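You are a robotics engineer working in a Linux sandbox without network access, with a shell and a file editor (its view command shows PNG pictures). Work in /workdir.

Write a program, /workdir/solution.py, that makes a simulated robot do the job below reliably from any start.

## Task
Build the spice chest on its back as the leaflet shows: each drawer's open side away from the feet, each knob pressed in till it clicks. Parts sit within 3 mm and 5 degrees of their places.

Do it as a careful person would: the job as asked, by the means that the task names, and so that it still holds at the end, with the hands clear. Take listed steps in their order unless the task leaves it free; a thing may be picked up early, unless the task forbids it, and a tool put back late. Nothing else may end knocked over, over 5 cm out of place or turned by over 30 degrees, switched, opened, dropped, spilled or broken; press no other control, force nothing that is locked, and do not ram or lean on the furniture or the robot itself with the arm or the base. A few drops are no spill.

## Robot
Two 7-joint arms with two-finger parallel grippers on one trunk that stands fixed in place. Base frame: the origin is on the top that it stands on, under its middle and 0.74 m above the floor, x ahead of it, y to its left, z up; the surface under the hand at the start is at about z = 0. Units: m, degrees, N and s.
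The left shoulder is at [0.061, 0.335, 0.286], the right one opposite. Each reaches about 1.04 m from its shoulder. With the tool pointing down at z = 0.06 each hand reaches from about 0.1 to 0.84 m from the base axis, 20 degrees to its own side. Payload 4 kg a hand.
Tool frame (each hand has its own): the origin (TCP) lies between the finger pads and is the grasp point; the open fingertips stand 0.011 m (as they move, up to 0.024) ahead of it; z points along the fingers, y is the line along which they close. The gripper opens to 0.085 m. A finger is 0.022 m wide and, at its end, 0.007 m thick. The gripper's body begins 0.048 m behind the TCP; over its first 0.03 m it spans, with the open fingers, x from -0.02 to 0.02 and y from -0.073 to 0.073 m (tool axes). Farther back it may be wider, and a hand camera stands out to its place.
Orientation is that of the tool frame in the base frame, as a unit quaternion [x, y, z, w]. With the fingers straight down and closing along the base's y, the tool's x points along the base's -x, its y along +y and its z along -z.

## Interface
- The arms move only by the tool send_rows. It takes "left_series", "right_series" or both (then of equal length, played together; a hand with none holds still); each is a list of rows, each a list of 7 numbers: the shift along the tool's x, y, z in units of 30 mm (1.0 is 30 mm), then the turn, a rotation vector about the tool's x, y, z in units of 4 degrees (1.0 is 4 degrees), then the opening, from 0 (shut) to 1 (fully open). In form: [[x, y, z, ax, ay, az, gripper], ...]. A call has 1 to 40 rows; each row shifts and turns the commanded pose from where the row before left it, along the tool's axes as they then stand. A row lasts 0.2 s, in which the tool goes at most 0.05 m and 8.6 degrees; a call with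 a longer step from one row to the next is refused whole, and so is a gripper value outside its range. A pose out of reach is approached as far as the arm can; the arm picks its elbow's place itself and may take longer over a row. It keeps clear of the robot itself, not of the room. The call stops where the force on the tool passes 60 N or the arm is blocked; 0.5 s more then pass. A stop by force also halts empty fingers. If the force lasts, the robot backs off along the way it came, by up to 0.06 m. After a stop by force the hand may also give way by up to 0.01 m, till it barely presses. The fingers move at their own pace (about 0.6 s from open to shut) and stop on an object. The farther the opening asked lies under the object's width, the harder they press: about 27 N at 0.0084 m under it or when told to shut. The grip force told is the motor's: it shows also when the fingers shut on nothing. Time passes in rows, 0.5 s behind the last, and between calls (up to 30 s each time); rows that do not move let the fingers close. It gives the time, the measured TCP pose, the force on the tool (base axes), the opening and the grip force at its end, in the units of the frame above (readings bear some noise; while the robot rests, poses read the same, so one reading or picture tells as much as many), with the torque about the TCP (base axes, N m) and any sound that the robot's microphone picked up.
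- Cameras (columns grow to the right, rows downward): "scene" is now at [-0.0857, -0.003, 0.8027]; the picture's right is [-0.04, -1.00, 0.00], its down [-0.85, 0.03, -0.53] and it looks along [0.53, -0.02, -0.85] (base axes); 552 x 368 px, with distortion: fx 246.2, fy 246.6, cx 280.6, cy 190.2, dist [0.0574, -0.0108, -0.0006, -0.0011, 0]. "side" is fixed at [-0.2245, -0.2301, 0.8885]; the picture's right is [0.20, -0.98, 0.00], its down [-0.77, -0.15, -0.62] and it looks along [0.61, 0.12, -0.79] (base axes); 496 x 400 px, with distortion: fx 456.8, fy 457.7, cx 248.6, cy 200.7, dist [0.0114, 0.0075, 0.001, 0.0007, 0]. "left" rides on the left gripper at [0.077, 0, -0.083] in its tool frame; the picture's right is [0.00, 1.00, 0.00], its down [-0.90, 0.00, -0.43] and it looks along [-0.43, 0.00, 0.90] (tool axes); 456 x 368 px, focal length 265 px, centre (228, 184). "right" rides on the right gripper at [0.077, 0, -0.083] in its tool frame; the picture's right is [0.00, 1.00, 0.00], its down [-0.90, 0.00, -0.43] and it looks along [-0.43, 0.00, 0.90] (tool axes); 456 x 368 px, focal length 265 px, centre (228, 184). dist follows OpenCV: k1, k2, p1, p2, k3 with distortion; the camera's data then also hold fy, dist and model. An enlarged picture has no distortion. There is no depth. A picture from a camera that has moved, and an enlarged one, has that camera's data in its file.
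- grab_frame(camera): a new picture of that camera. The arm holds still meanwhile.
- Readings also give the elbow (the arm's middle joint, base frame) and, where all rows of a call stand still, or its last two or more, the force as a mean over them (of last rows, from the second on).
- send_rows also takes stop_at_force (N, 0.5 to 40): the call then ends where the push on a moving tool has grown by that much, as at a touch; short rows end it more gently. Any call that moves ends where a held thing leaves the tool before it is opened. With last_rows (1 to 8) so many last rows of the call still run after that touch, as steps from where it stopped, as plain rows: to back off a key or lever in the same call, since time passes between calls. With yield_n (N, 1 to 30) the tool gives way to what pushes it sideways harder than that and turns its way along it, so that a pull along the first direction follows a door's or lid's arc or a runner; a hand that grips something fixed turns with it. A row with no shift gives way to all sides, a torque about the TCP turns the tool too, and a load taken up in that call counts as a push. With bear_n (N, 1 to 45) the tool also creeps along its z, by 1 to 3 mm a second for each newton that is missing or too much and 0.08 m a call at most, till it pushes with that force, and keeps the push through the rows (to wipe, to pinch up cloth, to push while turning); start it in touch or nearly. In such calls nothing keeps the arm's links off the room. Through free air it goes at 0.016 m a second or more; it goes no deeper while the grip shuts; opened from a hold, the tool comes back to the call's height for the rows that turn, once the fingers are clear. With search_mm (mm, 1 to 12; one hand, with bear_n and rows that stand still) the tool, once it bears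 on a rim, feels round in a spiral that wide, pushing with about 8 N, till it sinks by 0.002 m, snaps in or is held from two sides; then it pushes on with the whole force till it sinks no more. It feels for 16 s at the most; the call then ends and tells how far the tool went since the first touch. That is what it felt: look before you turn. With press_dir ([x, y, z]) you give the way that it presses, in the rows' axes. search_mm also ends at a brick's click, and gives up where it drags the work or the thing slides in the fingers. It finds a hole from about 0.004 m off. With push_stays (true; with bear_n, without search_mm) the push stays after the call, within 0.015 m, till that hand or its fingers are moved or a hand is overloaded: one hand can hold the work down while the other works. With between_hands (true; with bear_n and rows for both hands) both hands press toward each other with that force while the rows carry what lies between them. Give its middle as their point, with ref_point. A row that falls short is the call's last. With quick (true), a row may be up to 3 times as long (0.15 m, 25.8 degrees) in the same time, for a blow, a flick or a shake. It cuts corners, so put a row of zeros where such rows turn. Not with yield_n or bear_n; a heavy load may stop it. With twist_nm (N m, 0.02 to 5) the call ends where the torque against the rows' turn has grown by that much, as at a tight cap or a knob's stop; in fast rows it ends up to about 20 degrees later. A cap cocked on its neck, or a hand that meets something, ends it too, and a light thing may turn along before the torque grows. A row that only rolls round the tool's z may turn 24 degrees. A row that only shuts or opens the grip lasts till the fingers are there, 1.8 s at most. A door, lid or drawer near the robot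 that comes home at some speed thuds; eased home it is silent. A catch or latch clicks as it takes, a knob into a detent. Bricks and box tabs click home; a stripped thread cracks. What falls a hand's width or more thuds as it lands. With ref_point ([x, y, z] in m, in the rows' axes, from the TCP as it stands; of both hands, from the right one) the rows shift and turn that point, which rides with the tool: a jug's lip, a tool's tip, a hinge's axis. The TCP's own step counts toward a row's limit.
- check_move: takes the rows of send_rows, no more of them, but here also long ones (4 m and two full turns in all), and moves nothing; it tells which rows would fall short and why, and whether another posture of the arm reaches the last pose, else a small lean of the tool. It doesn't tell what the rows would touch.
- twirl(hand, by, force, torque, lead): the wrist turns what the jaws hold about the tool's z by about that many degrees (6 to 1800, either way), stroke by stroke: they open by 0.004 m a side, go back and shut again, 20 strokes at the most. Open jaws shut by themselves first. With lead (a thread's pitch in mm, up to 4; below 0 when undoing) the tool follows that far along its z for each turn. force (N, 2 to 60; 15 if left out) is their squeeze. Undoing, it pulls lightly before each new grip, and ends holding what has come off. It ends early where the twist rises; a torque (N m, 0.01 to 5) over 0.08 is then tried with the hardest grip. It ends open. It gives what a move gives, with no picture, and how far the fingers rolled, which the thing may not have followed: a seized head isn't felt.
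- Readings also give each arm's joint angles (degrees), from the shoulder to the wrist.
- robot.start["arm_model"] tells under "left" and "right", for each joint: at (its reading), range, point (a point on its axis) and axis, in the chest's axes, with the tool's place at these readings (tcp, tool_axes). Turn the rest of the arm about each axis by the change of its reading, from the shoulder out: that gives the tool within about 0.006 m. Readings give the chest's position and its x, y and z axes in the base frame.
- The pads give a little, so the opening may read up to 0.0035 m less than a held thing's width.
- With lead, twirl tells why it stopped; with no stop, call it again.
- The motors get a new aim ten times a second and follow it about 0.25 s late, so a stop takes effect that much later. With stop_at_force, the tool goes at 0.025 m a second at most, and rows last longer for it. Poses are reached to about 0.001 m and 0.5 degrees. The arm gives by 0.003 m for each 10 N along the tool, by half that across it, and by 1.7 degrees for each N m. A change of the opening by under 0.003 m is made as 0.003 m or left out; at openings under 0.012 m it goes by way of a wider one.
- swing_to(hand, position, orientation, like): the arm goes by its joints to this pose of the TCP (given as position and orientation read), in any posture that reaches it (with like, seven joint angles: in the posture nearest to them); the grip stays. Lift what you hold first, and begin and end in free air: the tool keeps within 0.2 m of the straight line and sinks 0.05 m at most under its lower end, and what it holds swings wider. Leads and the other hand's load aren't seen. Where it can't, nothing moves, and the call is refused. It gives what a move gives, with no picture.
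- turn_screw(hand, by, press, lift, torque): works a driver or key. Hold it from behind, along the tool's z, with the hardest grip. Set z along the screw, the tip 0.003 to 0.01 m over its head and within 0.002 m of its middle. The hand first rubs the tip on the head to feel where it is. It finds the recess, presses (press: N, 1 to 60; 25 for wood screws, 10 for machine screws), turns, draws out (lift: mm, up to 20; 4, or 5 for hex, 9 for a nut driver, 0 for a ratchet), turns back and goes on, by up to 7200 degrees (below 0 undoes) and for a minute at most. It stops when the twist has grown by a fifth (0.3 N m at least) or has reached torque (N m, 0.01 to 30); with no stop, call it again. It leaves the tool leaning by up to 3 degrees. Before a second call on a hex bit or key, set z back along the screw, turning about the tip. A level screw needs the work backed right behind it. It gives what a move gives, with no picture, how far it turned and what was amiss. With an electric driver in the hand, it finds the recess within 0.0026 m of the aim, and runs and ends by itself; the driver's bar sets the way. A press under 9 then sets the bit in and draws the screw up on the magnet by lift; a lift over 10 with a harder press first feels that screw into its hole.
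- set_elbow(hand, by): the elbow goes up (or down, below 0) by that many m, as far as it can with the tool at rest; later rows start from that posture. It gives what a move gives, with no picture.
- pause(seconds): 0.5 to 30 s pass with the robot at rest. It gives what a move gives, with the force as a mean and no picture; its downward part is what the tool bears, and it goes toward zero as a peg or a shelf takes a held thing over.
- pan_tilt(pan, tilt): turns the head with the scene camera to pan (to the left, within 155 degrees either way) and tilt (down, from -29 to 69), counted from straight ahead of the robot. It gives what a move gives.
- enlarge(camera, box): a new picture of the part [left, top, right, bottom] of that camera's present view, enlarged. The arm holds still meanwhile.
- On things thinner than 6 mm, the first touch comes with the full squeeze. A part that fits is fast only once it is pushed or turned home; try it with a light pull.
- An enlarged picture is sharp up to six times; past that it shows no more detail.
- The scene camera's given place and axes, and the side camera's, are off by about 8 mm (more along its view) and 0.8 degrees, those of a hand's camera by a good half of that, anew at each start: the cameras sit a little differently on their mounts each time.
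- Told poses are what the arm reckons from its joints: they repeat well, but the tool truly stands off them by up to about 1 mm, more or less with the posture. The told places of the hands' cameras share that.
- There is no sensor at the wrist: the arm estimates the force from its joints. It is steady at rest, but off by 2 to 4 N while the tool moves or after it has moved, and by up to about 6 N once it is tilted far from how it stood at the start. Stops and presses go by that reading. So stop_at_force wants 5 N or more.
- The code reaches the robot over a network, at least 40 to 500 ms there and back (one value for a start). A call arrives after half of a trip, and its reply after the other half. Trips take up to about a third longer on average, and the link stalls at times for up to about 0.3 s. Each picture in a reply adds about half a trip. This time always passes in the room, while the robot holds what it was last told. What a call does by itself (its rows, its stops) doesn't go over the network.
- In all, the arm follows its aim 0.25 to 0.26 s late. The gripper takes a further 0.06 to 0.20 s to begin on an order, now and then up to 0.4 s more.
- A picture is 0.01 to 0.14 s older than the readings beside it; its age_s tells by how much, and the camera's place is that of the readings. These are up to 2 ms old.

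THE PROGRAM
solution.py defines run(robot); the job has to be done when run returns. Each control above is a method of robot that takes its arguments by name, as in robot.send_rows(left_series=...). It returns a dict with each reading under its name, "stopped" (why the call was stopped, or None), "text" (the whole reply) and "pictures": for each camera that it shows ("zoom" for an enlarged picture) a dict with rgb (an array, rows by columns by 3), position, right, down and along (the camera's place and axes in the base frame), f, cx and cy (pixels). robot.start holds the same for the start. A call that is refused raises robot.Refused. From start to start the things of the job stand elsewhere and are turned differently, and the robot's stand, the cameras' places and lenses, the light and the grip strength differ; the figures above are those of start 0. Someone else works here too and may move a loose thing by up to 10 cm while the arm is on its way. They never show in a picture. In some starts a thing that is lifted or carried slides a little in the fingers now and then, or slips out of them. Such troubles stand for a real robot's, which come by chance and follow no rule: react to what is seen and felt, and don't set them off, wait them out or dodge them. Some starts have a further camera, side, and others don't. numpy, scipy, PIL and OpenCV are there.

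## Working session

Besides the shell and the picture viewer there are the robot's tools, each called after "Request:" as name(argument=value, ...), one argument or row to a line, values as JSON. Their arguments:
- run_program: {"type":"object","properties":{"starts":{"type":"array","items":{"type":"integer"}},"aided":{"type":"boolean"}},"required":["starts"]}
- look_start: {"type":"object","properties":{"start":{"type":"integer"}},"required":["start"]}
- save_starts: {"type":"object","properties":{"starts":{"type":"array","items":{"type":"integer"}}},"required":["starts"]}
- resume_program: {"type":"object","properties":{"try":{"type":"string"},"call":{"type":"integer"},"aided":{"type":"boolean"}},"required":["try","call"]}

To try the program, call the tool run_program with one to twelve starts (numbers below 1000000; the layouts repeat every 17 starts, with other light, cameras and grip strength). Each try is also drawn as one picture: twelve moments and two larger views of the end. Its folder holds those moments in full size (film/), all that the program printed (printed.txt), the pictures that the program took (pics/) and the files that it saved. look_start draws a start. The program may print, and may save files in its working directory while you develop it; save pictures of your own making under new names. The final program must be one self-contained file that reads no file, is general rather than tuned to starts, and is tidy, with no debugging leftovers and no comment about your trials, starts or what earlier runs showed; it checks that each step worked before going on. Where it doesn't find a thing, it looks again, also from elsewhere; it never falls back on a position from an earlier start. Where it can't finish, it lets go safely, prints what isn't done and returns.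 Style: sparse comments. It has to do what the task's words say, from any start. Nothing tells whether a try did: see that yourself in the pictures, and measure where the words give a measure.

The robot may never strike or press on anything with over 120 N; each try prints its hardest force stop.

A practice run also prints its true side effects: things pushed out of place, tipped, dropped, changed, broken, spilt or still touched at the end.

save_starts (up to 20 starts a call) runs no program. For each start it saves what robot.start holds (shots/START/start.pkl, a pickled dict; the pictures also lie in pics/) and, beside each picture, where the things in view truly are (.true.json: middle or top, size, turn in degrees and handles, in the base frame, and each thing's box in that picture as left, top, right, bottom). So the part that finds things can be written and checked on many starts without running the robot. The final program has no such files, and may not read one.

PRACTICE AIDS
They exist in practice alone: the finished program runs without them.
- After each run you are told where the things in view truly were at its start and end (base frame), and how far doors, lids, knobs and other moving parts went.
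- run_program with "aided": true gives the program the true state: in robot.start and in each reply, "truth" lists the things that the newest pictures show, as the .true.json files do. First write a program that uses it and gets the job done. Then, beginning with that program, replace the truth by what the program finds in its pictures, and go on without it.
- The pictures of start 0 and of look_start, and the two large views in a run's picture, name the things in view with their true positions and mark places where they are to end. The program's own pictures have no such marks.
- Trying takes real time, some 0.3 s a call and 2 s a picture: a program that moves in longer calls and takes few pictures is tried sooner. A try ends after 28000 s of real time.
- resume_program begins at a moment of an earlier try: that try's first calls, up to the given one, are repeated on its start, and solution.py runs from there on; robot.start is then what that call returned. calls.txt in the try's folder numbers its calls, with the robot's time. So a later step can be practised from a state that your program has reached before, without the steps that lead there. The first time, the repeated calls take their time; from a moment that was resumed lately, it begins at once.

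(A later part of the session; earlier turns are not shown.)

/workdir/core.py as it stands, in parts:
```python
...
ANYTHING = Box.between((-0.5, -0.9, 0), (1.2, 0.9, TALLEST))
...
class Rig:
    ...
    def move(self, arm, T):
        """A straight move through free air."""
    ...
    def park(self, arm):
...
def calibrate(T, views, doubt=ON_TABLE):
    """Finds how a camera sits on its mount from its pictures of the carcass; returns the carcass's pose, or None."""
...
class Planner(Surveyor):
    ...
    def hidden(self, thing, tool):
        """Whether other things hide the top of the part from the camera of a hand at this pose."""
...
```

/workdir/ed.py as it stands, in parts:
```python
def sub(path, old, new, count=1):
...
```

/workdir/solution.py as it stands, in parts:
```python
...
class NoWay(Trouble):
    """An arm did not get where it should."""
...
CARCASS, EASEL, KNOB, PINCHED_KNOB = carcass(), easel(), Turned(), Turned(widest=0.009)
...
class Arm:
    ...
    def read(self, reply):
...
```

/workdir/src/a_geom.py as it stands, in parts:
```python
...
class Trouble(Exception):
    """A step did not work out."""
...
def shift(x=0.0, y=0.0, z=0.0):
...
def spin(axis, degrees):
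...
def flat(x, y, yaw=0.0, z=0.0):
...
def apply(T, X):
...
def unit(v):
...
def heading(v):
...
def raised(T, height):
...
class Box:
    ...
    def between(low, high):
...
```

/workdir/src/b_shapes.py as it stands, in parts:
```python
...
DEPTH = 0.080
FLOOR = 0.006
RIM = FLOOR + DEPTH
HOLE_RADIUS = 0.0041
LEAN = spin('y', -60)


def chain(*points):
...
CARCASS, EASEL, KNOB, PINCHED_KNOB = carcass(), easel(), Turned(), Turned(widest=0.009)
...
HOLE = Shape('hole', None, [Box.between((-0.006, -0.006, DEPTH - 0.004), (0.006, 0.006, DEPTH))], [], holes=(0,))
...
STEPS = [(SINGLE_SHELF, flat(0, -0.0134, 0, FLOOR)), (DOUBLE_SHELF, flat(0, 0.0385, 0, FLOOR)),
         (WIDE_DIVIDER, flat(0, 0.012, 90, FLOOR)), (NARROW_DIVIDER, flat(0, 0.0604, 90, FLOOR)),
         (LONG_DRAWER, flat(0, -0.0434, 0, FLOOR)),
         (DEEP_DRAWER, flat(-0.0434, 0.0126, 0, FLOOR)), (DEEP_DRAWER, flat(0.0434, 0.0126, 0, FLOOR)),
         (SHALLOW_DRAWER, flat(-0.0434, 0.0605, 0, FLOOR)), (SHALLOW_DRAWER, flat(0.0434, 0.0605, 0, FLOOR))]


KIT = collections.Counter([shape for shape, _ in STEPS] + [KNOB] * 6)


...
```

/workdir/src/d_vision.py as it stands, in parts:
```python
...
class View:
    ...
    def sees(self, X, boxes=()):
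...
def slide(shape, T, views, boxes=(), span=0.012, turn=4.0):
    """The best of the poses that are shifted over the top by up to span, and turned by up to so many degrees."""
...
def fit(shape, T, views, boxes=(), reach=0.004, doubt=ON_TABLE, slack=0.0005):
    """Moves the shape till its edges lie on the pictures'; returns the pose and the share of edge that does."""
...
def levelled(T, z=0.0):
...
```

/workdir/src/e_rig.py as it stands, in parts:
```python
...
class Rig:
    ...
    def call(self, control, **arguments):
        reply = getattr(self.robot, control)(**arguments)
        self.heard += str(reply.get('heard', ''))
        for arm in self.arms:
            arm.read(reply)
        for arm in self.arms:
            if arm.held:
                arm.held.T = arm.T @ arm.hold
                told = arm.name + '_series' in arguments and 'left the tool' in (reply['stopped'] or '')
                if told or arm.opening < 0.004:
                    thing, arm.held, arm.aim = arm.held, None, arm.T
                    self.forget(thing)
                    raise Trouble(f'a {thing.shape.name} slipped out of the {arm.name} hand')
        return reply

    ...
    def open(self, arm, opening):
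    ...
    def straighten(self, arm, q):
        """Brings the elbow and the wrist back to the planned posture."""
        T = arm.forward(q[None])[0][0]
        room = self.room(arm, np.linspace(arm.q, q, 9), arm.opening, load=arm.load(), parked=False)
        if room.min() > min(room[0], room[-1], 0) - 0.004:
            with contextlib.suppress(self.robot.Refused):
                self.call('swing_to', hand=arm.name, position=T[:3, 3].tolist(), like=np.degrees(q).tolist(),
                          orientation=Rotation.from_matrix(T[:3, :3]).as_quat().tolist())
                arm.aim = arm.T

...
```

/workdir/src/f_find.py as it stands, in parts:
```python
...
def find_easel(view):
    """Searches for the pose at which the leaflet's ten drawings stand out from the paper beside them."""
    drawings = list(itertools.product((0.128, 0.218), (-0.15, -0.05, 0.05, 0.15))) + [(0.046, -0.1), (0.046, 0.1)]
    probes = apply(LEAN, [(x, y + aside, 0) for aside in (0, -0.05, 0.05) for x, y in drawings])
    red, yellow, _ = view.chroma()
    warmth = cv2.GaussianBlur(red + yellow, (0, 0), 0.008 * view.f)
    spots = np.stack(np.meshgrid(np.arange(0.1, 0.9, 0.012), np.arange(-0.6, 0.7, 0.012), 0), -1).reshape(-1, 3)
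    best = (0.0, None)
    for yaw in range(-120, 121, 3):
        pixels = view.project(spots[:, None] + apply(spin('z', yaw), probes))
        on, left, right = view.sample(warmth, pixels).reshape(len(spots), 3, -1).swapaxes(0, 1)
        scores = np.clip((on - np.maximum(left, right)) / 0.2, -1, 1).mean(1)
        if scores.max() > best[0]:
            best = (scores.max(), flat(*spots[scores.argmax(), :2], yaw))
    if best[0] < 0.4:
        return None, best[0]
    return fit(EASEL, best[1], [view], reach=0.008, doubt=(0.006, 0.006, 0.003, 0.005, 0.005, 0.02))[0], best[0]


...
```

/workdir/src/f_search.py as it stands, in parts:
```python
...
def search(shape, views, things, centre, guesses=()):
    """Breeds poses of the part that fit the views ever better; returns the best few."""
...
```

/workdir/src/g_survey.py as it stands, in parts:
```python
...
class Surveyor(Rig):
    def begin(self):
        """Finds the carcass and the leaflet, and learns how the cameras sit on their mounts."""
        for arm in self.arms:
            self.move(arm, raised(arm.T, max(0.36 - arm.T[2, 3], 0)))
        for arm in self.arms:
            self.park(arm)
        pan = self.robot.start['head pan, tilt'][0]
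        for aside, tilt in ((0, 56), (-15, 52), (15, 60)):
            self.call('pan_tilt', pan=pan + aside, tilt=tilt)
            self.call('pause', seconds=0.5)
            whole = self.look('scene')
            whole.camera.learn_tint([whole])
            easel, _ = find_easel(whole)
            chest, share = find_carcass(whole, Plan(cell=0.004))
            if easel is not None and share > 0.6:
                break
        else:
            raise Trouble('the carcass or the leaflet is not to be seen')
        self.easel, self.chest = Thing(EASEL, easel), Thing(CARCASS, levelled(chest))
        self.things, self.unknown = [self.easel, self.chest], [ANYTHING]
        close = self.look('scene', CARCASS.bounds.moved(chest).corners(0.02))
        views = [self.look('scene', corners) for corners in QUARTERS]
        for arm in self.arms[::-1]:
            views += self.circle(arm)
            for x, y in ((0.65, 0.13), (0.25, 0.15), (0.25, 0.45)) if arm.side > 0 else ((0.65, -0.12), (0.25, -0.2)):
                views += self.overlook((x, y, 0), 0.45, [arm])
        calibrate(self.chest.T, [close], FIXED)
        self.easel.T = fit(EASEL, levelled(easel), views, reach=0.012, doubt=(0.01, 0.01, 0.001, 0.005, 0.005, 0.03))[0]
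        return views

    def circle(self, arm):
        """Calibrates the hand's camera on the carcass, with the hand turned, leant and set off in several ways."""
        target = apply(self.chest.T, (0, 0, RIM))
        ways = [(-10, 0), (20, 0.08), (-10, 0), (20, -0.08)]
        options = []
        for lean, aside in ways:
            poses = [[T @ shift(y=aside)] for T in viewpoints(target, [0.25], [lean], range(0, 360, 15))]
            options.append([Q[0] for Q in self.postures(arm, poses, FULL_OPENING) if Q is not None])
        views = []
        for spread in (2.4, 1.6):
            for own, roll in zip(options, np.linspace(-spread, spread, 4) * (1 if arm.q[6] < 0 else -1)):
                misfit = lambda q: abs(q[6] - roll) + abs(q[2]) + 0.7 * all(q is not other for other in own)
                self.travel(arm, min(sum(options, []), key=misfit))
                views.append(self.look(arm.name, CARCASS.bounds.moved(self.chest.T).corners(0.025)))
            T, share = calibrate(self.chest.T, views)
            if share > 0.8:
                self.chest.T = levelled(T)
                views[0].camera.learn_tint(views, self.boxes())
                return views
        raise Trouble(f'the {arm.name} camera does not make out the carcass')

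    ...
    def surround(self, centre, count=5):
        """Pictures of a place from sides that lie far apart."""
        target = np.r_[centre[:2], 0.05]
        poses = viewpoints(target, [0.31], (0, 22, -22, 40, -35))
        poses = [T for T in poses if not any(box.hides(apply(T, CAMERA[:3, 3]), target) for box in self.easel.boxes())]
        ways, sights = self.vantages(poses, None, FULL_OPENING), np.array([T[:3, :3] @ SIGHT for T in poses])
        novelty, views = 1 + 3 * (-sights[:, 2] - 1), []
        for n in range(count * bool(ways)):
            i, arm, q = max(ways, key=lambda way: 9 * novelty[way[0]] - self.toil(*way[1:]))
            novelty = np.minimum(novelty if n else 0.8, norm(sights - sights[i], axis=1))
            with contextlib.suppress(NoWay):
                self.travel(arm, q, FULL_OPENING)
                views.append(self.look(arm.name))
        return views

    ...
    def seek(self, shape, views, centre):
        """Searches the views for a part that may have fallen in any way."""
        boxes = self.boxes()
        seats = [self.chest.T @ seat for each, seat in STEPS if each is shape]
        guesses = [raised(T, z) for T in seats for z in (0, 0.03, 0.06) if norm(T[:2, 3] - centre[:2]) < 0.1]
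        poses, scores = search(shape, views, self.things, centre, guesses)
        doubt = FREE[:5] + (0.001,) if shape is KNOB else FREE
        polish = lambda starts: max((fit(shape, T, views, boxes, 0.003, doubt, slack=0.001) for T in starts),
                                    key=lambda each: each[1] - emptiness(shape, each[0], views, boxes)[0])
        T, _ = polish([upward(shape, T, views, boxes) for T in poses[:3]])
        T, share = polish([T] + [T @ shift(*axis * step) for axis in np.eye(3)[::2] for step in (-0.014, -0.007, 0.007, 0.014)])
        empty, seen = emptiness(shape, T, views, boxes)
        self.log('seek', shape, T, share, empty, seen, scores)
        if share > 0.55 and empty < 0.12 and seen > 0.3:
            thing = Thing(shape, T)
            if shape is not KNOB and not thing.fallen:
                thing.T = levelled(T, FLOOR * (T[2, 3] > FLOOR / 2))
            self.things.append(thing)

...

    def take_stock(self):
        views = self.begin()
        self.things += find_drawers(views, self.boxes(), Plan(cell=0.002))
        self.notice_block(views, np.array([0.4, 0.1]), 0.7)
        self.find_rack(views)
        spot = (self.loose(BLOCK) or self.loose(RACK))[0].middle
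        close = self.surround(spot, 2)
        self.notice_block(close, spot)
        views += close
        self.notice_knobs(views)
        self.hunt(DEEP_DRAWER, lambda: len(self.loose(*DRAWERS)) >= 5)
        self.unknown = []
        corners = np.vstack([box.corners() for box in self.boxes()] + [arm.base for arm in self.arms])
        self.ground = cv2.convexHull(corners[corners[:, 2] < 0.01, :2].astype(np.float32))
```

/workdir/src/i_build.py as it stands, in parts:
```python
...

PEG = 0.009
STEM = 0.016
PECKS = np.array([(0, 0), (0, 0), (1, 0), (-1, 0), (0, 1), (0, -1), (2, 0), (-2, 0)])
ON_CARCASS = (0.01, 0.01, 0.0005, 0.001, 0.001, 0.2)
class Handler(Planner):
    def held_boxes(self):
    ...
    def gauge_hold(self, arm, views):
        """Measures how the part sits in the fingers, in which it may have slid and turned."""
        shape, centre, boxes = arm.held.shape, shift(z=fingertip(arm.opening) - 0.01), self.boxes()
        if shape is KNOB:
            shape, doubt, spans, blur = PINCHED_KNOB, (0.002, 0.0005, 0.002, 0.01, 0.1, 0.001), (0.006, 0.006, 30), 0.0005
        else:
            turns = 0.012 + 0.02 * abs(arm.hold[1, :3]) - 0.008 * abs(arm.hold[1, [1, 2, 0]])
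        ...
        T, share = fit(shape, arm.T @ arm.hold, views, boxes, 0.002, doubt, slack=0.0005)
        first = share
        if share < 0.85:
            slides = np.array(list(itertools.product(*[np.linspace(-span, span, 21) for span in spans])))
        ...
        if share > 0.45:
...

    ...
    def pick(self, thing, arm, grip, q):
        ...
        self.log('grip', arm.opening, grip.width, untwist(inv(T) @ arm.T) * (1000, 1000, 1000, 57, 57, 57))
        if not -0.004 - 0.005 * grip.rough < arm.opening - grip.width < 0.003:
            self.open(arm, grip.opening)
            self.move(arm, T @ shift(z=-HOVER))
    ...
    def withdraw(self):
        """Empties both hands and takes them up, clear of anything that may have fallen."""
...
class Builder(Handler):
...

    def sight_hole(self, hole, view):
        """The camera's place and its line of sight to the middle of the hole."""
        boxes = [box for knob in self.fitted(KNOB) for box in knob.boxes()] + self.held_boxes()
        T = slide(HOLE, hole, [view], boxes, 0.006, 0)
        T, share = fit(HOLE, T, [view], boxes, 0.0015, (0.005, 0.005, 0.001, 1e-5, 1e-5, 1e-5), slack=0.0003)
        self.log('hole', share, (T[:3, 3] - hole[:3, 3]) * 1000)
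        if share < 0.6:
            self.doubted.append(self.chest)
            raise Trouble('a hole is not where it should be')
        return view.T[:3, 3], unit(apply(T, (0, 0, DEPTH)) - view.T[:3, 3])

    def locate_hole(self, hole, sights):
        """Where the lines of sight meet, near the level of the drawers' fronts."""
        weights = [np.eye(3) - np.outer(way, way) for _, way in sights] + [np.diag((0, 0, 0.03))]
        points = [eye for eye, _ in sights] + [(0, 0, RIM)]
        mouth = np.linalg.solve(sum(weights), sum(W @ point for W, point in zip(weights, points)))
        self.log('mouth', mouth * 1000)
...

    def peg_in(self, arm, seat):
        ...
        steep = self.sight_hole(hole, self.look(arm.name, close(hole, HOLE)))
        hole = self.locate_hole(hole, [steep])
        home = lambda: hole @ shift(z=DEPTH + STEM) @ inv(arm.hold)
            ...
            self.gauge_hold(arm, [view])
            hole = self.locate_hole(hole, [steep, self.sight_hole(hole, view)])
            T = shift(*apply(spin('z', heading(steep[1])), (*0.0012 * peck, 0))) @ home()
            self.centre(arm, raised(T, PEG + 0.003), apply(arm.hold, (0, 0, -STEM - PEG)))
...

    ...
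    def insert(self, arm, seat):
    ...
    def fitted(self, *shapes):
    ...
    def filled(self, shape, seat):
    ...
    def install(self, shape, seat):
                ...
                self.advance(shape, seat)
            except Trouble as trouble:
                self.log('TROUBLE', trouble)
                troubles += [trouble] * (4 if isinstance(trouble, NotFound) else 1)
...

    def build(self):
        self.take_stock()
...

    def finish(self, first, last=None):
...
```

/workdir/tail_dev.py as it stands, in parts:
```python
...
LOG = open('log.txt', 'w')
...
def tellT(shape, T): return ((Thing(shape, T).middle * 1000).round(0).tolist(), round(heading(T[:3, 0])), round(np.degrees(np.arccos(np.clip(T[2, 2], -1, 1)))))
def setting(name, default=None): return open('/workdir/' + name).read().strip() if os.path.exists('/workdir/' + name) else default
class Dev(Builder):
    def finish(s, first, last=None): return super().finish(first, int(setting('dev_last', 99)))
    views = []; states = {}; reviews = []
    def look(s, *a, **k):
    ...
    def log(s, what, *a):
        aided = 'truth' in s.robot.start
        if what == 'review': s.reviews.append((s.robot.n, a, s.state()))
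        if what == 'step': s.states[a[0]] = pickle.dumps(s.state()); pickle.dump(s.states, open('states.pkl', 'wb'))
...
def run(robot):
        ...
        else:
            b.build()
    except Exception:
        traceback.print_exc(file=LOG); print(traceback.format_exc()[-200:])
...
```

View /tmp/m.png

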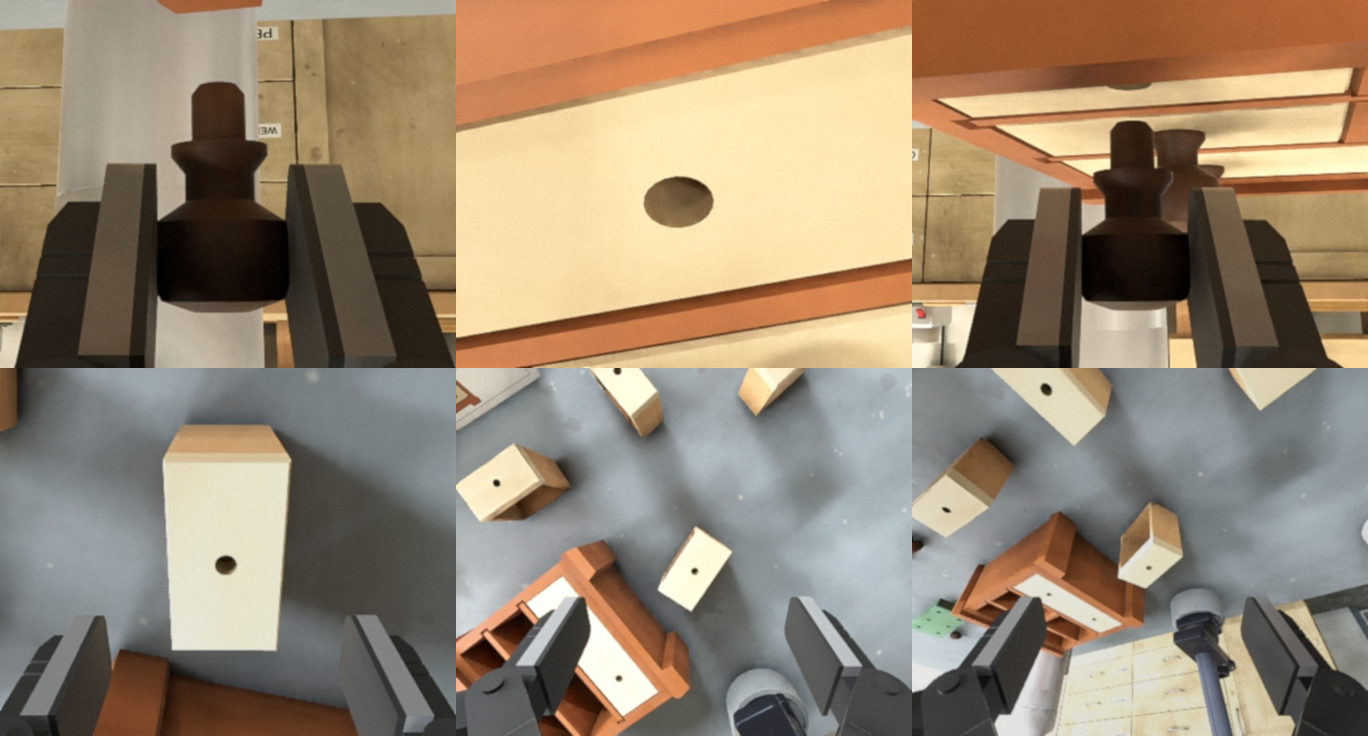

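```bash
cd /workdir && cat > /tmp/e.py <<'E'
import sys; sys.path.insert(0,'/workdir')
from ed import *
sub('g_survey.py','''        for arm in self.arms:
            self.move(arm, raised(arm.T, max(0.36 - arm.T[2, 3], 0)))
        for arm in self.arms:
            self.park(arm)
        pan''','''        for arm in self.arms:
            self.park(arm)
        pan''')
sub('g_survey.py','''        self.things, self.unknown = [self.easel, self.chest], [ANYTHING]
''','''        self.things, self.lost, self.unknown = [self.easel, self.chest], [], [ANYTHING]
''')
sub('g_survey.py','''            T, share = calibrate(self.chest.T, views)
            if share > 0.8:
                self.chest.T = levelled(T)
''','''            T = calibrate(self.chest.T, views)
            if T is not None:
                self.chest.T = T
''')
sub('g_survey.py','''    def take_stock(self):
        views = self.begin()
''','''    def take_stock(self):
        views = self.begin()
''')
between('i_build.py','    def sight_hole(','    def locate_hole(','''    def sight_hole(self, hole, view):
        """The camera's place and its line of sight to the middle of the hole; nothing if the hole is partly hidden."""
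        boxes = [box for knob in self.fitted(KNOB) for box in knob.boxes()] + self.held_boxes()
        rims = [Box(box.T, box.half + 0.001) for box in self.chest.boxes()]
        T = slide(HOLE, hole, [view], boxes, 0.006, 0)
        T, share = fit(HOLE, T, [view], boxes, 0.0015, (0.005, 0.005, 0.001, 1e-5, 1e-5, 1e-5), slack=0.0003)
        self.log('hole', share, (T[:3, 3] - hole[:3, 3]) * 1000, view.sees(apply(hole, HOLE.points), rims).mean())
        if share < 0.85 and not view.sees(apply(hole @ shift(z=0.0005), HOLE.points), rims).all():
            return []
        if share < 0.6:
            self.doubted.append(self.chest)
            raise Trouble('a hole is not where it should be')
        return [(view.T[:3, 3], unit(apply(T, (0, 0, DEPTH)) - view.T[:3, 3]))]

''')
sub('i_build.py','''        weights = [np.eye(3) - np.outer(way, way) for _, way in sights] + [np.diag((0, 0, 0.03))]
        points = [eye for eye, _ in sights] + [(0, 0, RIM)]
''','''        weights = [np.eye(3) - np.outer(way, way) for _, way in sights] + [np.diag((1e-6, 1e-6, 0.03))]
        points = [eye for eye, _ in sights] + [(*hole[:2, 3], RIM)]
''')
sub('i_build.py','''hole = self.locate_hole(hole, [steep])''','''hole = self.locate_hole(hole, steep)''')
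sub('i_build.py','''[steep, self.sight_hole(hole, view)])''','''steep + self.sight_hole(hole, view))''')
sub('i_build.py','''spin('z', heading(steep[1]))''','''spin('z', heading(view.T[:3, 2]))''')
sub('i_build.py','''        if not -0.004 - 0.005 * grip.rough < arm.opening - grip.width < 0.003:
''','''        least = 0.016 if thing.shape is KNOB else grip.width - 0.004 - 0.005 * grip.rough
        if not least < arm.opening < grip.width + 0.003:
''')
sub('i_build.py','''        first = share
''','''        first = share  #dev
''')
between('i_build.py','    def build(self):',None,'''    def prepare(self):
        for arm in self.arms:
            self.move(arm, raised(arm.T, max(0.36 - arm.T[2, 3], 0)))
        for _ in range(2):
            with contextlib.suppress(Trouble):
                return self.take_stock()
            self.log('TROUBLE', 'survey')
        self.take_stock()

    def retire(self):
        self.withdraw()
        for arm in self.arms:
            with contextlib.suppress(Trouble):
                self.park(arm)
''')
sub('b_shapes.py','''flat(0.0434, 0.0605, 0, FLOOR))]


KIT = collections.Counter([shape for shape, _ in STEPS] + [KNOB] * 6)
''','''flat(0.0434, 0.0605, 0, FLOOR))]
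STEPS += [(KNOB, seat @ shift(x, 0, DEPTH + STEM)) for shape, seat in STEPS for x in shape.holes]
KIT = collections.Counter(shape for shape, _ in STEPS)
''')
sub('b_shapes.py','''HOLE_RADIUS = 0.0041
''','''HOLE_RADIUS = 0.0041
PEG = 0.009
STEM = 0.016
''')
sub('i_build.py','''PEG = 0.009
STEM = 0.016
''','')
sub('g_survey.py','''for each, seat in STEPS if each is shape]
''','''for each, seat in STEPS if each is shape is not KNOB]
''')
sub('/workdir/tail_dev.py','''    def finish(s, first, last=None): return super().finish(first, int(setting('dev_last', 99)))
''','''    def finish(s, first):
        for n, (shape, seat) in list(enumerate(STEPS))[first:int(setting('dev_last', 99))]:
            s.log('step', n); s.install(shape, seat)
        s.retire()
''')
sub('/workdir/tail_dev.py','''            b.build()
''','''            b.prepare(); b.finish(0)
''')
E
python3 /tmp/e.py; grep -n "STEPS" src/*.py t_*.py | cut -c1-170; cat src/a_geom.py src/c_arm.py src/f_search.py
```

```text
src/b_shapes.py:174:STEPS = [(SINGLE_SHELF, flat(0, -0.0134, 0, FLOOR)), (DOUBLE_SHELF, flat(0, 0.0385, 0, FLOOR)),
src/b_shapes.py:179:STEPS += [(KNOB, seat @ shift(x, 0, DEPTH + STEM)) for shape, seat in STEPS for x in shape.holes]
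src/b_shapes.py:180:KIT = collections.Counter(shape for shape, _ in STEPS)
src/g_survey.py:155:        seats = [self.chest.T @ seat for each, seat in STEPS if each is shape is not KNOB]
t_fall.py:6:        th=s.loose(shape)[0]; seat=[se for sh,se in STEPS if sh is shape][0]; T0=th.T
t_plan.py:27:    for shape,seat in STEPS:
t_plan.py:29:    for shape,seat in STEPS:
t_plan2.py:4:    for shape,seat in STEPS:
t_route.py:23:    steps=STEPS+[(KNOB,seat@shift(x,0,DEPTH+.016)) for shape,seat in STEPS for x in shape.holes]
t_state.py:15:SEATS=STEPS+[(KNOB,seat@shift(x,0,DEPTH+.016)) for shape,seat in STEPS for x in shape.holes]
"""Builds the spice chest: shelves, dividers, drawers and knobs, in the leaflet's order."""
import collections
import contextlib
import functools
import itertools

import cv2
import numpy as np
from scipy.spatial.transform import Rotation

norm = np.linalg.norm


class Trouble(Exception):
    """A step did not work out."""


class NoWay(Trouble):
    """An arm did not get where it should."""


class NotFound(Trouble):
    """A part was looked for everywhere."""


# ---------------------------------------------------------------- poses

def rigid(R=np.eye(3), t=(0, 0, 0)):
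    T = np.eye(4)
    T[:3, :3], T[:3, 3] = R, t
    return T


def shift(x=0.0, y=0.0, z=0.0):
    return rigid(t=(x, y, z))


def twist(v):
    return rigid(cv2.Rodrigues(np.array(v[3:], float))[0], v[:3])


def rigids(rotations, places):
    T = np.tile(np.eye(4), (len(places), 1, 1))
    T[:, :3, :3], T[:, :3, 3] = rotations.as_matrix(), places
    return T


def untwist(T):
    return np.r_[T[:3, 3], Rotation.from_matrix(T[:3, :3]).as_rotvec()]


def spin(axis, degrees):
    return twist(np.eye(6)[3 + 'xyz'.index(axis)] * np.radians(degrees))


def flat(x, y, yaw=0.0, z=0.0):
    return shift(x, y, z) @ spin('z', yaw)


def inv(T):
    return rigid(T[:3, :3].T, -T[:3, :3].T @ T[:3, 3])


def apply(T, X):
    return np.asarray(X, float) @ T[:3, :3].T + T[:3, 3]


def apply_each(poses, X):
    return X @ poses[:, :3, :3].swapaxes(1, 2) + poses[:, None, :3, 3]


def unit(v):
    return v / np.maximum(norm(v, axis=-1, keepdims=True), 1e-12)


def heading(v):
    return float(np.degrees(np.arctan2(v[1], v[0])))


def gap(A, B):
    v = untwist(inv(A) @ B)
    return norm(v[:3]), np.degrees(norm(v[3:]))


def blend(A, B, share):
    return A @ twist(untwist(inv(A) @ B) * share)


def line(A, B, step=0.015, turn=5.0):
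    distance, angle = gap(A, B)
    n = int(np.ceil(max(distance / step, angle / turn, 1)))
    return [blend(A, B, (i + 1) / n) for i in range(n)]


def raised(T, height):
    return shift(z=height) @ T


def facing(yaw, pitch=0.0, roll=0.0):
    """Fingers down; a positive pitch swings them forward and the hand camera low."""
    return spin('z', yaw) @ spin('x', roll) @ spin('y', 180 - pitch)


class Box:
    def __init__(self, T, half):
        self.T, self.half = T, np.array(half, float)

    @staticmethod
    def between(low, high):
        low, high = np.array(low, float), np.array(high, float)
        return Box(shift(*(low + high) / 2), abs(high - low) / 2)

    def moved(self, T):
        return Box(T @ self.T, self.half)

    def corners(self, grow=0.0):
        return apply(self.T, np.array(list(itertools.product((-1, 1), repeat=3))) * (self.half + grow))

    def distance(self, X):
        d = abs(apply(inv(self.T), X)) - self.half
        return norm(np.maximum(d, 0), axis=-1) + np.minimum(d.max(-1), 0)

    def cross(self, eye, X, grow=0.0):
        """The share of the way from the eye to each point at which it enters the box, and through which face."""
        eye = apply(inv(self.T), eye)
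        d = apply(inv(self.T), X) - eye
        d[abs(d) < 1e-9] = 1e-9
        a, b = (-self.half - grow - eye) / d, (self.half + grow - eye) / d
        enter, leave = np.minimum(a, b), np.maximum(a, b).min(-1)
        return np.where((enter.max(-1) < leave) & (leave > 0), enter.max(-1), np.inf), enter.argmax(-1)

    def hides(self, eye, X, grow=-0.0003):
        return self.cross(eye, X, grow)[0] < 1


# ---------------------------------------------------------------- the arms

FULL_OPENING = 0.085
CAMERA = rigid(np.array([[0, 1, 0], [-0.9018, 0, -0.4322], [-0.4322, 0, 0.9018]]).T, (0.077, 0, -0.083))
MAST = np.array([(-0.012 - 0.09 * z, 0, z, 0.057) for z in np.arange(0.03, 0.9, 0.05)])
BODY_SPHERES = [(0, -0.015, -0.07, 0.024), (0, 0.015, -0.07, 0.024), (0, 0, -0.115, 0.043), (0, 0, -0.16, 0.042),
                (0, 0, -0.2, 0.042), (0, 0, -0.25, 0.046), (0, 0, -0.305, 0.052), (-0.042, 0, -0.1, 0.024),
                (0.082, 0, -0.098, 0.022), (0.055, 0, -0.112, 0.012), (0.06, -0.028, -0.152, 0.026),
                (0.06, 0.028, -0.152, 0.026)]


def fingertip(opening):
    """How far the fingertips stand ahead of the TCP."""
    return np.sqrt(0.0571 ** 2 - (opening / 2 - 0.0055) ** 2) - 0.0328


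def hand_spheres(opening):
    """Rows of x, y, z, radius and the wanted room, in the tool frame."""
    tip, y = fingertip(opening), opening / 2
    finger = [(x, y + 0.0035, tip - back, 0.0035, 0.002) for x in (-0.008, 0.008) for back in (0.003, 0.013, 0.025)]
    finger += [(0, y + 0.0035, tip - 0.003, 0.0035, 0.002), (0, y + 0.0065, tip - 0.014, 0.007, 0.002),
               (0, y + 0.0065, tip - 0.028, 0.008, 0.002), (0, y + 0.008, tip - 0.049, 0.016, 0.003),
               (0, y + 0.02, tip - 0.057, 0.014, 0.003), (0, y / 2 + 0.036, -0.056, 0.016, 0.004),
               (0, 0.056, -0.076, 0.017, 0.004)]
    finger = np.array(finger)
    return np.vstack([finger, finger * (1, -1, 1, 1, 1), np.c_[BODY_SPHERES, np.full(len(BODY_SPHERES), 0.008)]])


def finger_boxes(opening):
    tip, y = fingertip(opening), opening / 2
    parts = [((-0.0115, y, tip - 0.038), (0.0115, y + 0.014, tip + 0.001)),
             ((-0.02, y - 0.002, -0.055), (0.02, y + 0.032, tip - 0.037)),
             ((-0.02, min(y, 0.02), -0.062), (0.02, 0.075, tip - 0.055)), ((-0.02, 0, -0.08), (0.022, 0.04, -0.046))]
    return [Box.between(np.multiply(a, (1, s, 1)), np.multiply(b, (1, s, 1))) for a, b in parts for s in (-1, 1)]


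class Arm:
    """One arm's kinematics, for many postures at a time, and its present state."""

    def __init__(self, name, start):
        self.name, self.side = name, 1 if name == 'left' else -1
        model = start['arm_model'][name]
        chest = rigid(np.array(start['chest axes']).T, start['chest position'])
        self.zero = np.radians(model['at'])
        self.limits = np.radians(np.array(model['range']) + (6, -6))
        self.limits[[3, 5, 6]] = np.radians([(14, 142), (14, 114), (-163, 163)])
        self.pivots = apply(chest, model['point'])
        self.axes = unit(np.array(model['axis']) @ chest[:3, :3].T)
        self.rest = chest @ rigid(Rotation.from_matrix(np.array(model['tool_axes']).T).as_matrix(), model['tcp'])
        self.twists = np.zeros((7, 4, 4))
        for X, axis, pivot in zip(self.twists, self.axes, self.pivots):
            X[:3, :3], X[:3, 3] = np.cross(np.eye(3), axis), np.cross(pivot, axis)
        self.base = self.pivots[0] * (1, 1, 0)
        self.column = np.array([(*self.base[:2], z, 0.051) for z in np.arange(0.02, 0.33, 0.03)])
        self.read(start)
        self.aim, self.origin, self.grip = self.T, self.q, FULL_OPENING
        self.held, self.hold = None, None
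        self.caution = 1.0
        self.parking = self.solve([shift(0.12, 0.67 * self.side, 0.37) @ facing(-100 * self.side)])[0][0]

    def read(self, reply):
        self.T = rigid(Rotation.from_quat(reply[self.name + '_orientation']).as_matrix(), reply[self.name + '_position'])
        self.q = np.radians(reply[self.name + '_joint angles'])
        self.opening = reply[self.name + '_opening']
        self.force = np.array(reply[self.name + '_force'])

    def forward(self, Q):
        G = np.tile(np.eye(4), (len(Q), 1, 1))
        pivots, axes = [], []
        for X, axis, pivot, angle in zip(self.twists, self.axes, self.pivots, (Q - self.zero).T[:, :, None, None]):
            pivots.append(G[:, :3, :3] @ pivot + G[:, :3, 3])
            axes.append(G[:, :3, :3] @ axis)
            G = G @ (np.eye(4) + np.sin(angle) * X + (1 - np.cos(angle)) * (X @ X))
        return G @ self.rest, np.stack(pivots, 1), np.stack(axes, 1)

    def solve(self, targets, swivel=0.0, seed=None):
        """Elbow-up postures for the targets with joint 3 at swivel (or near seed), and which are usable."""
        targets = np.array(targets)
        wrist = targets[:, :3, 3] - 0.31 * targets[:, :3, 2] - self.base
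        Q = np.tile([0, 0.4, 0, 1.6, 0, 1.2, 0] if seed is None else seed, (len(targets), 1))
        if seed is None:
            Q[:, 2] = swivel
            Q[:, 0] = np.arctan2(wrist[:, 1], wrist[:, 0]) * self.axes[0, 2] + 0.6 * Q[:, 2]
            T, _, axes = self.forward(Q)
            x, want = T[:, :3, 0], targets[:, :3, 0]
            Q[:, 6] = np.arctan2((np.cross(x, want) * axes[:, 6]).sum(1), (x * want).sum(1))
        for _ in range(22):
            T, pivots, axes = self.forward(Q)
            turn = Rotation.from_matrix(targets[:, :3, :3] @ T[:, :3, :3].transpose(0, 2, 1)).as_rotvec()
            error = np.c_[targets[:, :3, 3] - T[:, :3, 3], 0.3 * turn]
            if abs(error).max() < 1e-4:
                break
            J = np.concatenate([np.cross(axes, T[:, None, :3, 3] - pivots), 0.3 * axes], 2)
            J[:, 2] *= seed is not None
            step = (J @ np.linalg.solve(J.transpose(0, 2, 1) @ J + 1e-4 * np.eye(6), error[..., None]))[..., 0]
            Q += step / np.maximum(abs(step).max(1, keepdims=True) / 0.4, 1)
        reached = abs(error).max(1) < 5e-4
        if seed is not None:
            return Q, reached
        Q = (Q + np.pi) % (2 * np.pi) - np.pi
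        return Q, reached & ((Q > self.limits[:, 0]) & (Q < self.limits[:, 1])).all(1)

    def allows(self, Q, *ends):
        """For each posture, whether the shoulder, elbow and wrist are bent within their range or that of the ends."""
        low, high = np.min([self.limits[:, 0], *ends], axis=0), np.max([self.limits[:, 1], *ends], axis=0)
        return ((Q > low - 0.01) & (Q < high + 0.01))[:, 1::2].all(1)

    def links(self, pivots):
        """Spheres along the upper arm and the forearm."""
        share = np.linspace(0.15, 1, 7)[:, None]
        spans = [pivots[:, a, None] * (1 - share) + pivots[:, b, None] * share for a, b in ((1, 3), (3, 5))]
        return np.concatenate(spans, 1), np.r_[np.full(7, 0.058), np.linspace(0.052, 0.044, 7)]

    def spheres(self, q, with_hand=True):
        T, pivots, _ = self.forward(q[None])
        centres, radii = self.links(pivots)
        parts = [self.column, np.c_[centres[0], radii + 0.008]]
        if with_hand:
            hand = hand_spheres(self.opening)
            parts.append(np.c_[apply(T[0], hand[:, :3]), hand[:, 3] + (0.002 if self.held else 0.008)])
        return np.vstack(parts)

    def load(self):
        """Points on what the hand holds, in the tool frame."""
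        return np.zeros((0, 3)) if self.held is None else apply(self.hold, self.held.shape.skin())

    def lowest(self, Q):
        """How low the hand and its load get in these postures."""
        spheres = np.vstack([hand_spheres(self.opening)[:, :4], np.pad(self.load(), ((0, 0), (0, 1)))])
        rows = self.forward(Q)[0][:, 2]
        return (rows[:, :3] @ spheres[:, :3].T + rows[:, 3:] - spheres[:, 3]).min()

    def room(self, Q, opening, boxes, others, load=None, margin=0.0):
        """For each posture, the least distance to anything beyond the room wanted; below 0 is too close."""
        T, pivots, _ = self.forward(Q)
        hand = hand_spheres(opening)
        fingers = len(hand) - len(BODY_SPHERES)
        if load is not None:
            hand = np.vstack([hand, np.c_[load, np.tile((0, 0.012), (len(load), 1))]])
        links, radii = self.links(pivots)
        on_hand = np.einsum('nij,mj->nmi', T[:, :3, :3], hand[:, :3]) + T[:, None, :3, 3]
        X = np.concatenate([on_hand, links], 1)
        size = np.r_[hand[:, 3] + hand[:, 4] * self.caution, radii + 0.02]
        least = (X[..., 2] - size)[:, fingers:].min(1)
        low, high = X.min((0, 1)) - 0.12, X.max((0, 1)) + 0.12
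        for box in boxes:
            corners = box.corners()
            if (corners.min(0) < high).all() and (corners.max(0) > low).all():
                least = np.minimum(least, (box.distance(X) - size - margin * (np.arange(len(size)) < len(hand))).min(1))
        for spheres, count in ((np.vstack([others, MAST]), len(size)), (self.column, len(hand))):
            squares = (X[:, :count] ** 2).sum(2)[..., None] + (spheres[:, :3] ** 2).sum(1)
            d = np.sqrt(np.maximum(squares - 2 * X[:, :count] @ spheres[:, :3].T, 0))
            least = np.minimum(least, (d - spheres[:, 3] - size[:count, None]).min((1, 2)))
        d = norm(on_hand[:, :, None] - links[:, None, :5], axis=3) - radii[:5] - size[:len(hand), None]
        return np.minimum(least, d.min((1, 2)))



# ---------------------------------------------------------------- searching for a part that may lie in any way

FREE = (0.004, 0.004, 0.004, 0.08, 0.08, 0.08)
BEARINGS = 16
CHANCE = np.random.default_rng(0)


class Clues:
    """What a view shows beside the known things: patches of a part's colour, and edges by their bearing."""

    def __init__(self, view, colour, things):
        self.view, ends = view, apply(view.T, view.rays(2))
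        depth, faces, twin = (np.full(ends.shape[:2], value) for value in (9.0, 0.0, 0.0))
        solids = [(box, thing.shape.colour) for thing in things for box in thing.boxes()]
        for n, (box, own) in enumerate(solids):
            share, face = box.cross(view.T[:3, 3], ends)
            nearer = share < depth
            depth[nearer], faces[nearer] = share[nearer], 3 * n + 1 + face[nearer]
            twin[nearer] = own != 'green'
        depth, faces, twin = map(view.spread, (depth, faces, twin))
        grown = lambda image, n: cv2.dilate(image, np.ones((n, n)))
        clear = cv2.erode(view.mask(), np.ones((5, 5))) > 0
        self.depth = grown(depth, 3) * clear
        own = view.colour('cream') if colour == 'pale' else view.colour(colour) | view.colour('red')
        foreign = view.colour('red' if colour == 'pale' else 'cream') & ~own | view.empty()
        self.stray = own & ~foreign & (grown(twin, 7) == 0) & clear
        self.patches = self.stray - 1.5 * foreign
        self.distances = self.edge_distances(clear & (grown(faces, 5) == -grown(-faces, 5)))

    def edge_distances(self, where):
        """For each bearing and pixel, the distance to the next sharp, straight edge that runs that way."""
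        angles = np.arange(BEARINGS) * np.pi / BEARINGS
        normals = np.c_[-np.sin(angles), np.cos(angles)]
        offsets = np.dstack(np.meshgrid(np.arange(-8, 9), np.arange(-8, 9)))
        kernels = [(offsets @ n) * np.exp(-(offsets ** 2).sum(2) / 32 - (offsets @ n) ** 2) for n in normals]
        steps = [norm(cv2.filter2D(self.view.image, -1, kernel / kernel[kernel > 0].sum()), axis=2) for kernel in kernels]
        strongest, distances = np.max(steps, axis=0), []
        for step, normal in zip(steps, normals):
            aside = {n: cv2.warpAffine(step, np.c_[np.eye(2), n * normal], step.shape[::-1]) for n in (-3, -1, 1, 3)}
            edges = where & (step >= np.maximum(aside[1], aside[-1])) & (step > 0.8 * strongest)
            edges &= step - np.minimum(aside[3], aside[-3]) > max(4.0, 4 * np.median(step))
            distances.append(cv2.distanceTransform((~edges).astype(np.uint8), cv2.DIST_L2, 3))
        return np.array(distances)

    def look_up(self, poses, X):
        """For points of the posed part: pixels, their rows and columns, depths, and whether they are in sight."""
        X = apply_each(poses, X)
        depth = np.maximum(X[..., 2], 0.02)
        pixels = X[..., :2] / depth[..., None] * self.view.f + self.view.centre
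        u, v = np.moveaxis(np.clip(pixels + 0.5, 0, self.view.size - 1).astype(int), -1, 0)
        inside = (u > 0) & (v > 0) & (u < self.view.size[0] - 1) & (v < self.view.size[1] - 1)
        return pixels, v, u, depth, inside & (self.depth[v, u] > depth - 0.004)

    def score(self, hull, poses, blur):
        poses = inv(self.view.T) @ poses
        eyes = -np.einsum('nji,nj->ni', poses[:, :3, :3], poses[:, :3, 3])
        turned = lambda points, normals: eyes @ normals.T - (points * normals).sum(1)
        _, v, u, depth, seen = self.look_up(poses, hull.points)
        areas = np.maximum(turned(hull.points, hull.normals), 0) * hull.areas * self.view.f ** 2 / depth ** 3
        score = 0.04 * (areas * seen * self.patches[v, u]).sum(1)
        if len(hull.middles):
            pixels, v, u, _, seen = self.look_up(poses, hull.middles)
            along = self.look_up(poses, hull.middles + hull.spans)[0] - pixels
            bearing = np.round(np.arctan2(along[..., 1], along[..., 0]) / np.pi * BEARINGS).astype(int) % BEARINGS
            seen &= np.maximum(*[turned(hull.middles, normals) for normals in hull.flanks]) > 0
            near = 1 / (1 + (self.distances[bearing, v, u] / blur) ** 2)
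            score += (norm(along, axis=2) * seen * (near - 0.3)).sum(1)
        return score


class Hull:
    """Points spread over the faces of a shape's boxes and, but for a knob, along their edges."""

    def __init__(self, shape):
        faces, edges, axes = [], [], np.eye(3)
        for box, (i, j, k) in itertools.product(shape.boxes, ((0, 1, 2), (1, 2, 0), (2, 0, 1))):
            counts = np.clip(np.ceil(box.half / (0.005 if shape is KNOB else 0.011)), 1, 6).astype(int)
            steps = [((np.arange(n) + 0.5) * 2 / n - 1) * half for n, half in zip(counts, box.half)]
            cell, out = 2 * box.half / counts, axes * box.half
            for side, a, b in itertools.product((-1, 1), steps[j], steps[k]):
                faces.append((box.T[:3, 3] + side * out[i] + a * axes[j] + b * axes[k], side * axes[i], cell[j] * cell[k]))
            for s, t, a in itertools.product((-1, 1), (-1, 1), steps[i] if shape is not KNOB else ()):
                edges.append((box.T[:3, 3] + a * axes[i] + s * out[j] + t * out[k], cell[i] * axes[i], s * axes[j], t * axes[k]))
        self.points, self.normals, self.areas = map(np.array, zip(*faces))
        self.middles, self.spans, *self.flanks = np.reshape(edges, (-1, 4, 3)).swapaxes(0, 1)


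def overlap(shape, poses, boxes):
    """How deep the posed part reaches into the top or the boxes."""
    X = apply_each(poses, shape.skin(0.03) * (0.5, 0.5, 1) if shape is KNOB else shape.skin(0.03))
    depth = -X[..., 2].min(1)
    for box in boxes:
        near = box.distance(poses[:, :3, 3]) < norm(shape.half) * 2
        depth[near] = np.maximum(depth[near], -box.distance(X[near]).min(1, initial=1))
    return depth


def search(shape, views, things, centre, guesses=()):
    """Breeds poses of the part that fit the views ever better; returns the best few."""
    hull, clues, middle = Hull(shape), [Clues(view, shape.colour, things) for view in views], shape.bounds.T
    boxes = [box for thing in things if thing.shape is not RACK for box in thing.boxes()]
    boxes = [box for box in boxes if box.distance(centre) < 0.25]

    def merit(poses, blur):
        total = sum(each.score(hull, poses, blur) for each in clues)
        return total - len(views) * 4e4 * np.maximum(overlap(shape, poses, boxes) - 0.004, 0)

    spots = centre * (1, 1, 0) + CHANCE.uniform((-0.17, -0.17, 0), (0.17, 0.17, 0.14), (60000, 3))
    votes = sum(each.patches[v, u] * seen for each in clues for _, v, u, _, seen in [each.look_up(inv(each.view.T)[None], spots)])[0]
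    odds = np.exp(1.5 * votes - norm(spots[:, :2] - centre[:2], axis=1) / 0.1)
    spots = spots[CHANCE.choice(len(spots), 8000, p=odds / odds.sum())]
    angles = CHANCE.uniform(-180, 180, (len(spots), 3))
    for axis, share in ((1, 0.4), (2, 0.8)):
        level = CHANCE.random(len(spots)) < share
        angles[level, axis] = 90 * np.round(angles[level, axis] / 90)
    poses = rigids(Rotation.from_euler('ZXY', angles, degrees=True), spots) @ inv(middle)
    poses = np.array(list(guesses) + list(poses[np.argsort(-merit(poses, 6))[:64]]))
    for count, blur in [(len(poses), 6)] * 6 + [(32, 4)] * 8 + [(16, 2.5)] * 10 + [(6, 1.5)] * 10:
        n = count * 40
        twists = CHANCE.normal(size=(n, 6)) * (CHANCE.random((n, 6)) < 0.35) * blur * 0.001 * np.exp(CHANCE.uniform(-1.5, 1.8, (n, 1)))
        pivots = middle[:3, 3] + CHANCE.integers(-1, 2, (n, 3)) * shape.half
        turns = Rotation.from_rotvec(twists[:, 3:] / shape.half.max() * 1.5)
        changes = rigids(turns, pivots - turns.apply(pivots) + twists[:, :3]).reshape(count, -1, 4, 4)
        changes[:, 0] = np.eye(4)
        brood = poses[:count, None] @ changes
        scores = merit(brood.reshape(-1, 4, 4), blur).reshape(count, -1)
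        poses = brood[np.arange(count), scores.argmax(1)][np.argsort(-scores.max(1))]
    return poses, np.sort(scores.max(1))[::-1]


def emptiness(shape, T, views, boxes):
    """The share of the posed part's faces at which the views show no wood, and how many views see it."""
    hull, empty = Hull(shape), []
    X = apply(T, hull.points - 0.003 * hull.normals)
    for view in views:
        empty += list(view.sample(view.empty().astype(np.float32), view.project(X)[None])[0][view.sees(X, boxes)])
    return np.mean(empty or 0), len(empty) / len(X)


def holed(shape, T, views, boxes):
    """Above 0 where the views show a drawer's holes at this pose, below 0 where they show a plain face."""
    angle, votes = np.linspace(0, 2 * np.pi, 12, endpoint=False), 0
    for view, x in itertools.product(views, shape.holes):
        ring, disc = (apply(T, np.c_[x + r * np.cos(angle), r * np.sin(angle), np.full(12, DEPTH)]) for r in (0.011, 0.002))
        if unit(view.T[:3, 3] - disc[0]) @ T[:3, 2] > 0.25 and view.sees(ring, boxes).all():
            around, inside = (view.sample(view.chroma()[2], view.project(X)[None]) for X in (ring, disc))
            votes += 2 if np.percentile(around, 20) - np.percentile(inside, 20) > 0.18 else -1
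    return votes


def likenesses(shape, T):
    """The poses in which the part's outline is the same."""
    turns = range(0, 360, 180 if shape.half[0] > 0.05 or shape in BOARDS else 90)
    return [T @ about_middle(spin('y', turn) @ spin('z', flip)) for turn in turns for flip in (0, 180)]


def upward(shape, T, views, boxes):
    """Of the poses that look alike, the one with a drawer's front in its place, and else the most upright one."""
    if shape is KNOB:
        return T @ spin('z', heading(T[2, :2]))
    return max(likenesses(shape, T), key=lambda each: holed(shape, each, views, boxes) + 0.4 * each[2, 2])


def roam(shape, T, views, boxes):
    """Finds an upright thing that was pushed aside."""
    steps = np.arange(-0.11, 0.111, 0.01)
    found = [settle(shape, T, views, boxes, 0.012)]
    for yaw in (0, 8, -8, 16, -16, 24, -24, 32, -32):
        if found[-1][1] < 0.7:
            poses = np.array([shift(x, y) for x in steps for y in steps]) @ T @ spin('z', yaw)
            found.append(settle(shape, sharpest(shape, poses, views, boxes, 0.007), views, boxes, 0.012))
    return max(found, key=lambda each: each[1])
```

```bash
cd /workdir && cat > tail_final.py <<'E'


def run(robot):
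    builder = Builder(robot)
    try:
        builder.prepare()
        for shape, seat in STEPS:
            builder.install(shape, seat)
    except Exception as error:
        print('Stopped:', error)
    builder.retire()
    left = [shape.name for shape, seat in STEPS if not builder.filled(shape, seat)]
    print('Not fitted: ' + ', '.join(left) if left else 'The spice chest is built.')
E
cat > final.py <<'E'
import ast,glob,re,sys
src=''.join(open(f).read() for f in sorted(glob.glob('/workdir/src/[a-i]_*.py')))+open('/workdir/tail_final.py').read()
lines=src.split('\n'); drop=set()
for n in ast.walk(ast.parse(src)):
    if isinstance(n,ast.Expr) and isinstance(n.value,ast.Call) and ast.unparse(n.value.func)=='self.log': drop|=set(range(n.lineno-1,n.end_lineno))
out='\n'.join(l for i,l in enumerate(lines) if i not in drop and not l.endswith('#dev'))
out=re.sub(r'\n\n+(# ---)',r'\n\n\n\1',out); out=re.sub(r'\n{4,}','\n\n\n',out)
tree=ast.parse(out); open('/workdir/solution.py','w').write(out)
names=[n.id for n in ast.walk(tree) if isinstance(n,ast.Name) and isinstance(n.ctx,ast.Load)]+[n.attr for n in ast.walk(tree) if isinstance(n,ast.Attribute) and isinstance(n.ctx,ast.Load)]
for n in ast.walk(tree):
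    if isinstance(n,(ast.FunctionDef,ast.ClassDef)) and n.name not in names and n.name not in('run','__init__'): print('unused def',n.name)
    if isinstance(n,ast.Attribute) and isinstance(n.ctx,ast.Store) and n.attr not in names: print('unused attr',n.attr)
    if isinstance(n,ast.FunctionDef):
        st={m.id for m in ast.walk(n) if isinstance(m,ast.Name) and isinstance(m.ctx,ast.Store)}|{a.arg for a in n.args.args}
        ld={m.id for m in ast.walk(n) if isinstance(m,ast.Name) and isinstance(m.ctx,ast.Load)}
        if st-ld-{'_','self'}: print('unused in',n.name,st-ld-{'_','self'})
for n in tree.body:
    if isinstance(n,ast.Assign):
        for m in ast.walk(n.targets[0]):
            if isinstance(m,ast.Name) and m.id not in names: print('unused const',m.id)
print(len(out.split('\n')),'lines; longest',max(map(len,out.split('\n'))))
E
cat > /tmp/e.py <<'E'
import sys; sys.path.insert(0,'/workdir')
from ed import *
sub('e_rig.py','''        reply = getattr(self.robot, control)(**arguments)
''','''        try:
            reply = getattr(self.robot, control)(**arguments)
        except self.robot.Refused as refusal:
            raise NoWay(f'the robot refused: {refusal}') from None
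''')
sub('e_rig.py','contextlib.suppress(self.robot.Refused)','contextlib.suppress(NoWay)')
sub('i_build.py','''            except Trouble as trouble:
                self.log('TROUBLE', trouble)''','''            except (Trouble, ValueError) as trouble:
                self.log('TROUBLE', trouble)''')
sub('/workdir/tail_dev.py','''        if what == 'review': s.rev''','''        if what == 'TROUBLE' and not isinstance(a[0], (Trouble, str)): traceback.print_exc(file=LOG)
        if what == 'review': s.rev''')
sub('f_search.py','''    return poses, np.sort(scores.max(1))[::-1]
''','''    return poses
''')
sub('g_survey.py','poses, scores = search(','poses = search(')
sub('g_survey.py',"share, empty, seen, scores)","share, empty, seen)")
sub('f_find.py','''    if best[0] < 0.4:
        return None, best[0]
    return fit(EASEL, best[1], [view], reach=0.008, doubt=(0.006, 0.006, 0.003, 0.005, 0.005, 0.02))[0], best[0]
''','''    if best[0] > 0.4:
        return fit(EASEL, best[1], [view], reach=0.008, doubt=(0.006, 0.006, 0.003, 0.005, 0.005, 0.02))[0]
''')
sub('g_survey.py','easel, _ = find_easel(whole)','easel = find_easel(whole)')
E
python3 /tmp/e.py; python3 final.py; sed -i 's/^SEATS=.*/SEATS=STEPS/' t_state.py; ./build.sh tail_dev.py; python3 -c "import ast;ast.parse(open('/workdir/solution.py').read())"
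```

```text
unused in colour {'light'}
unused in click {'knob'}
2305 lines; longest 135
```

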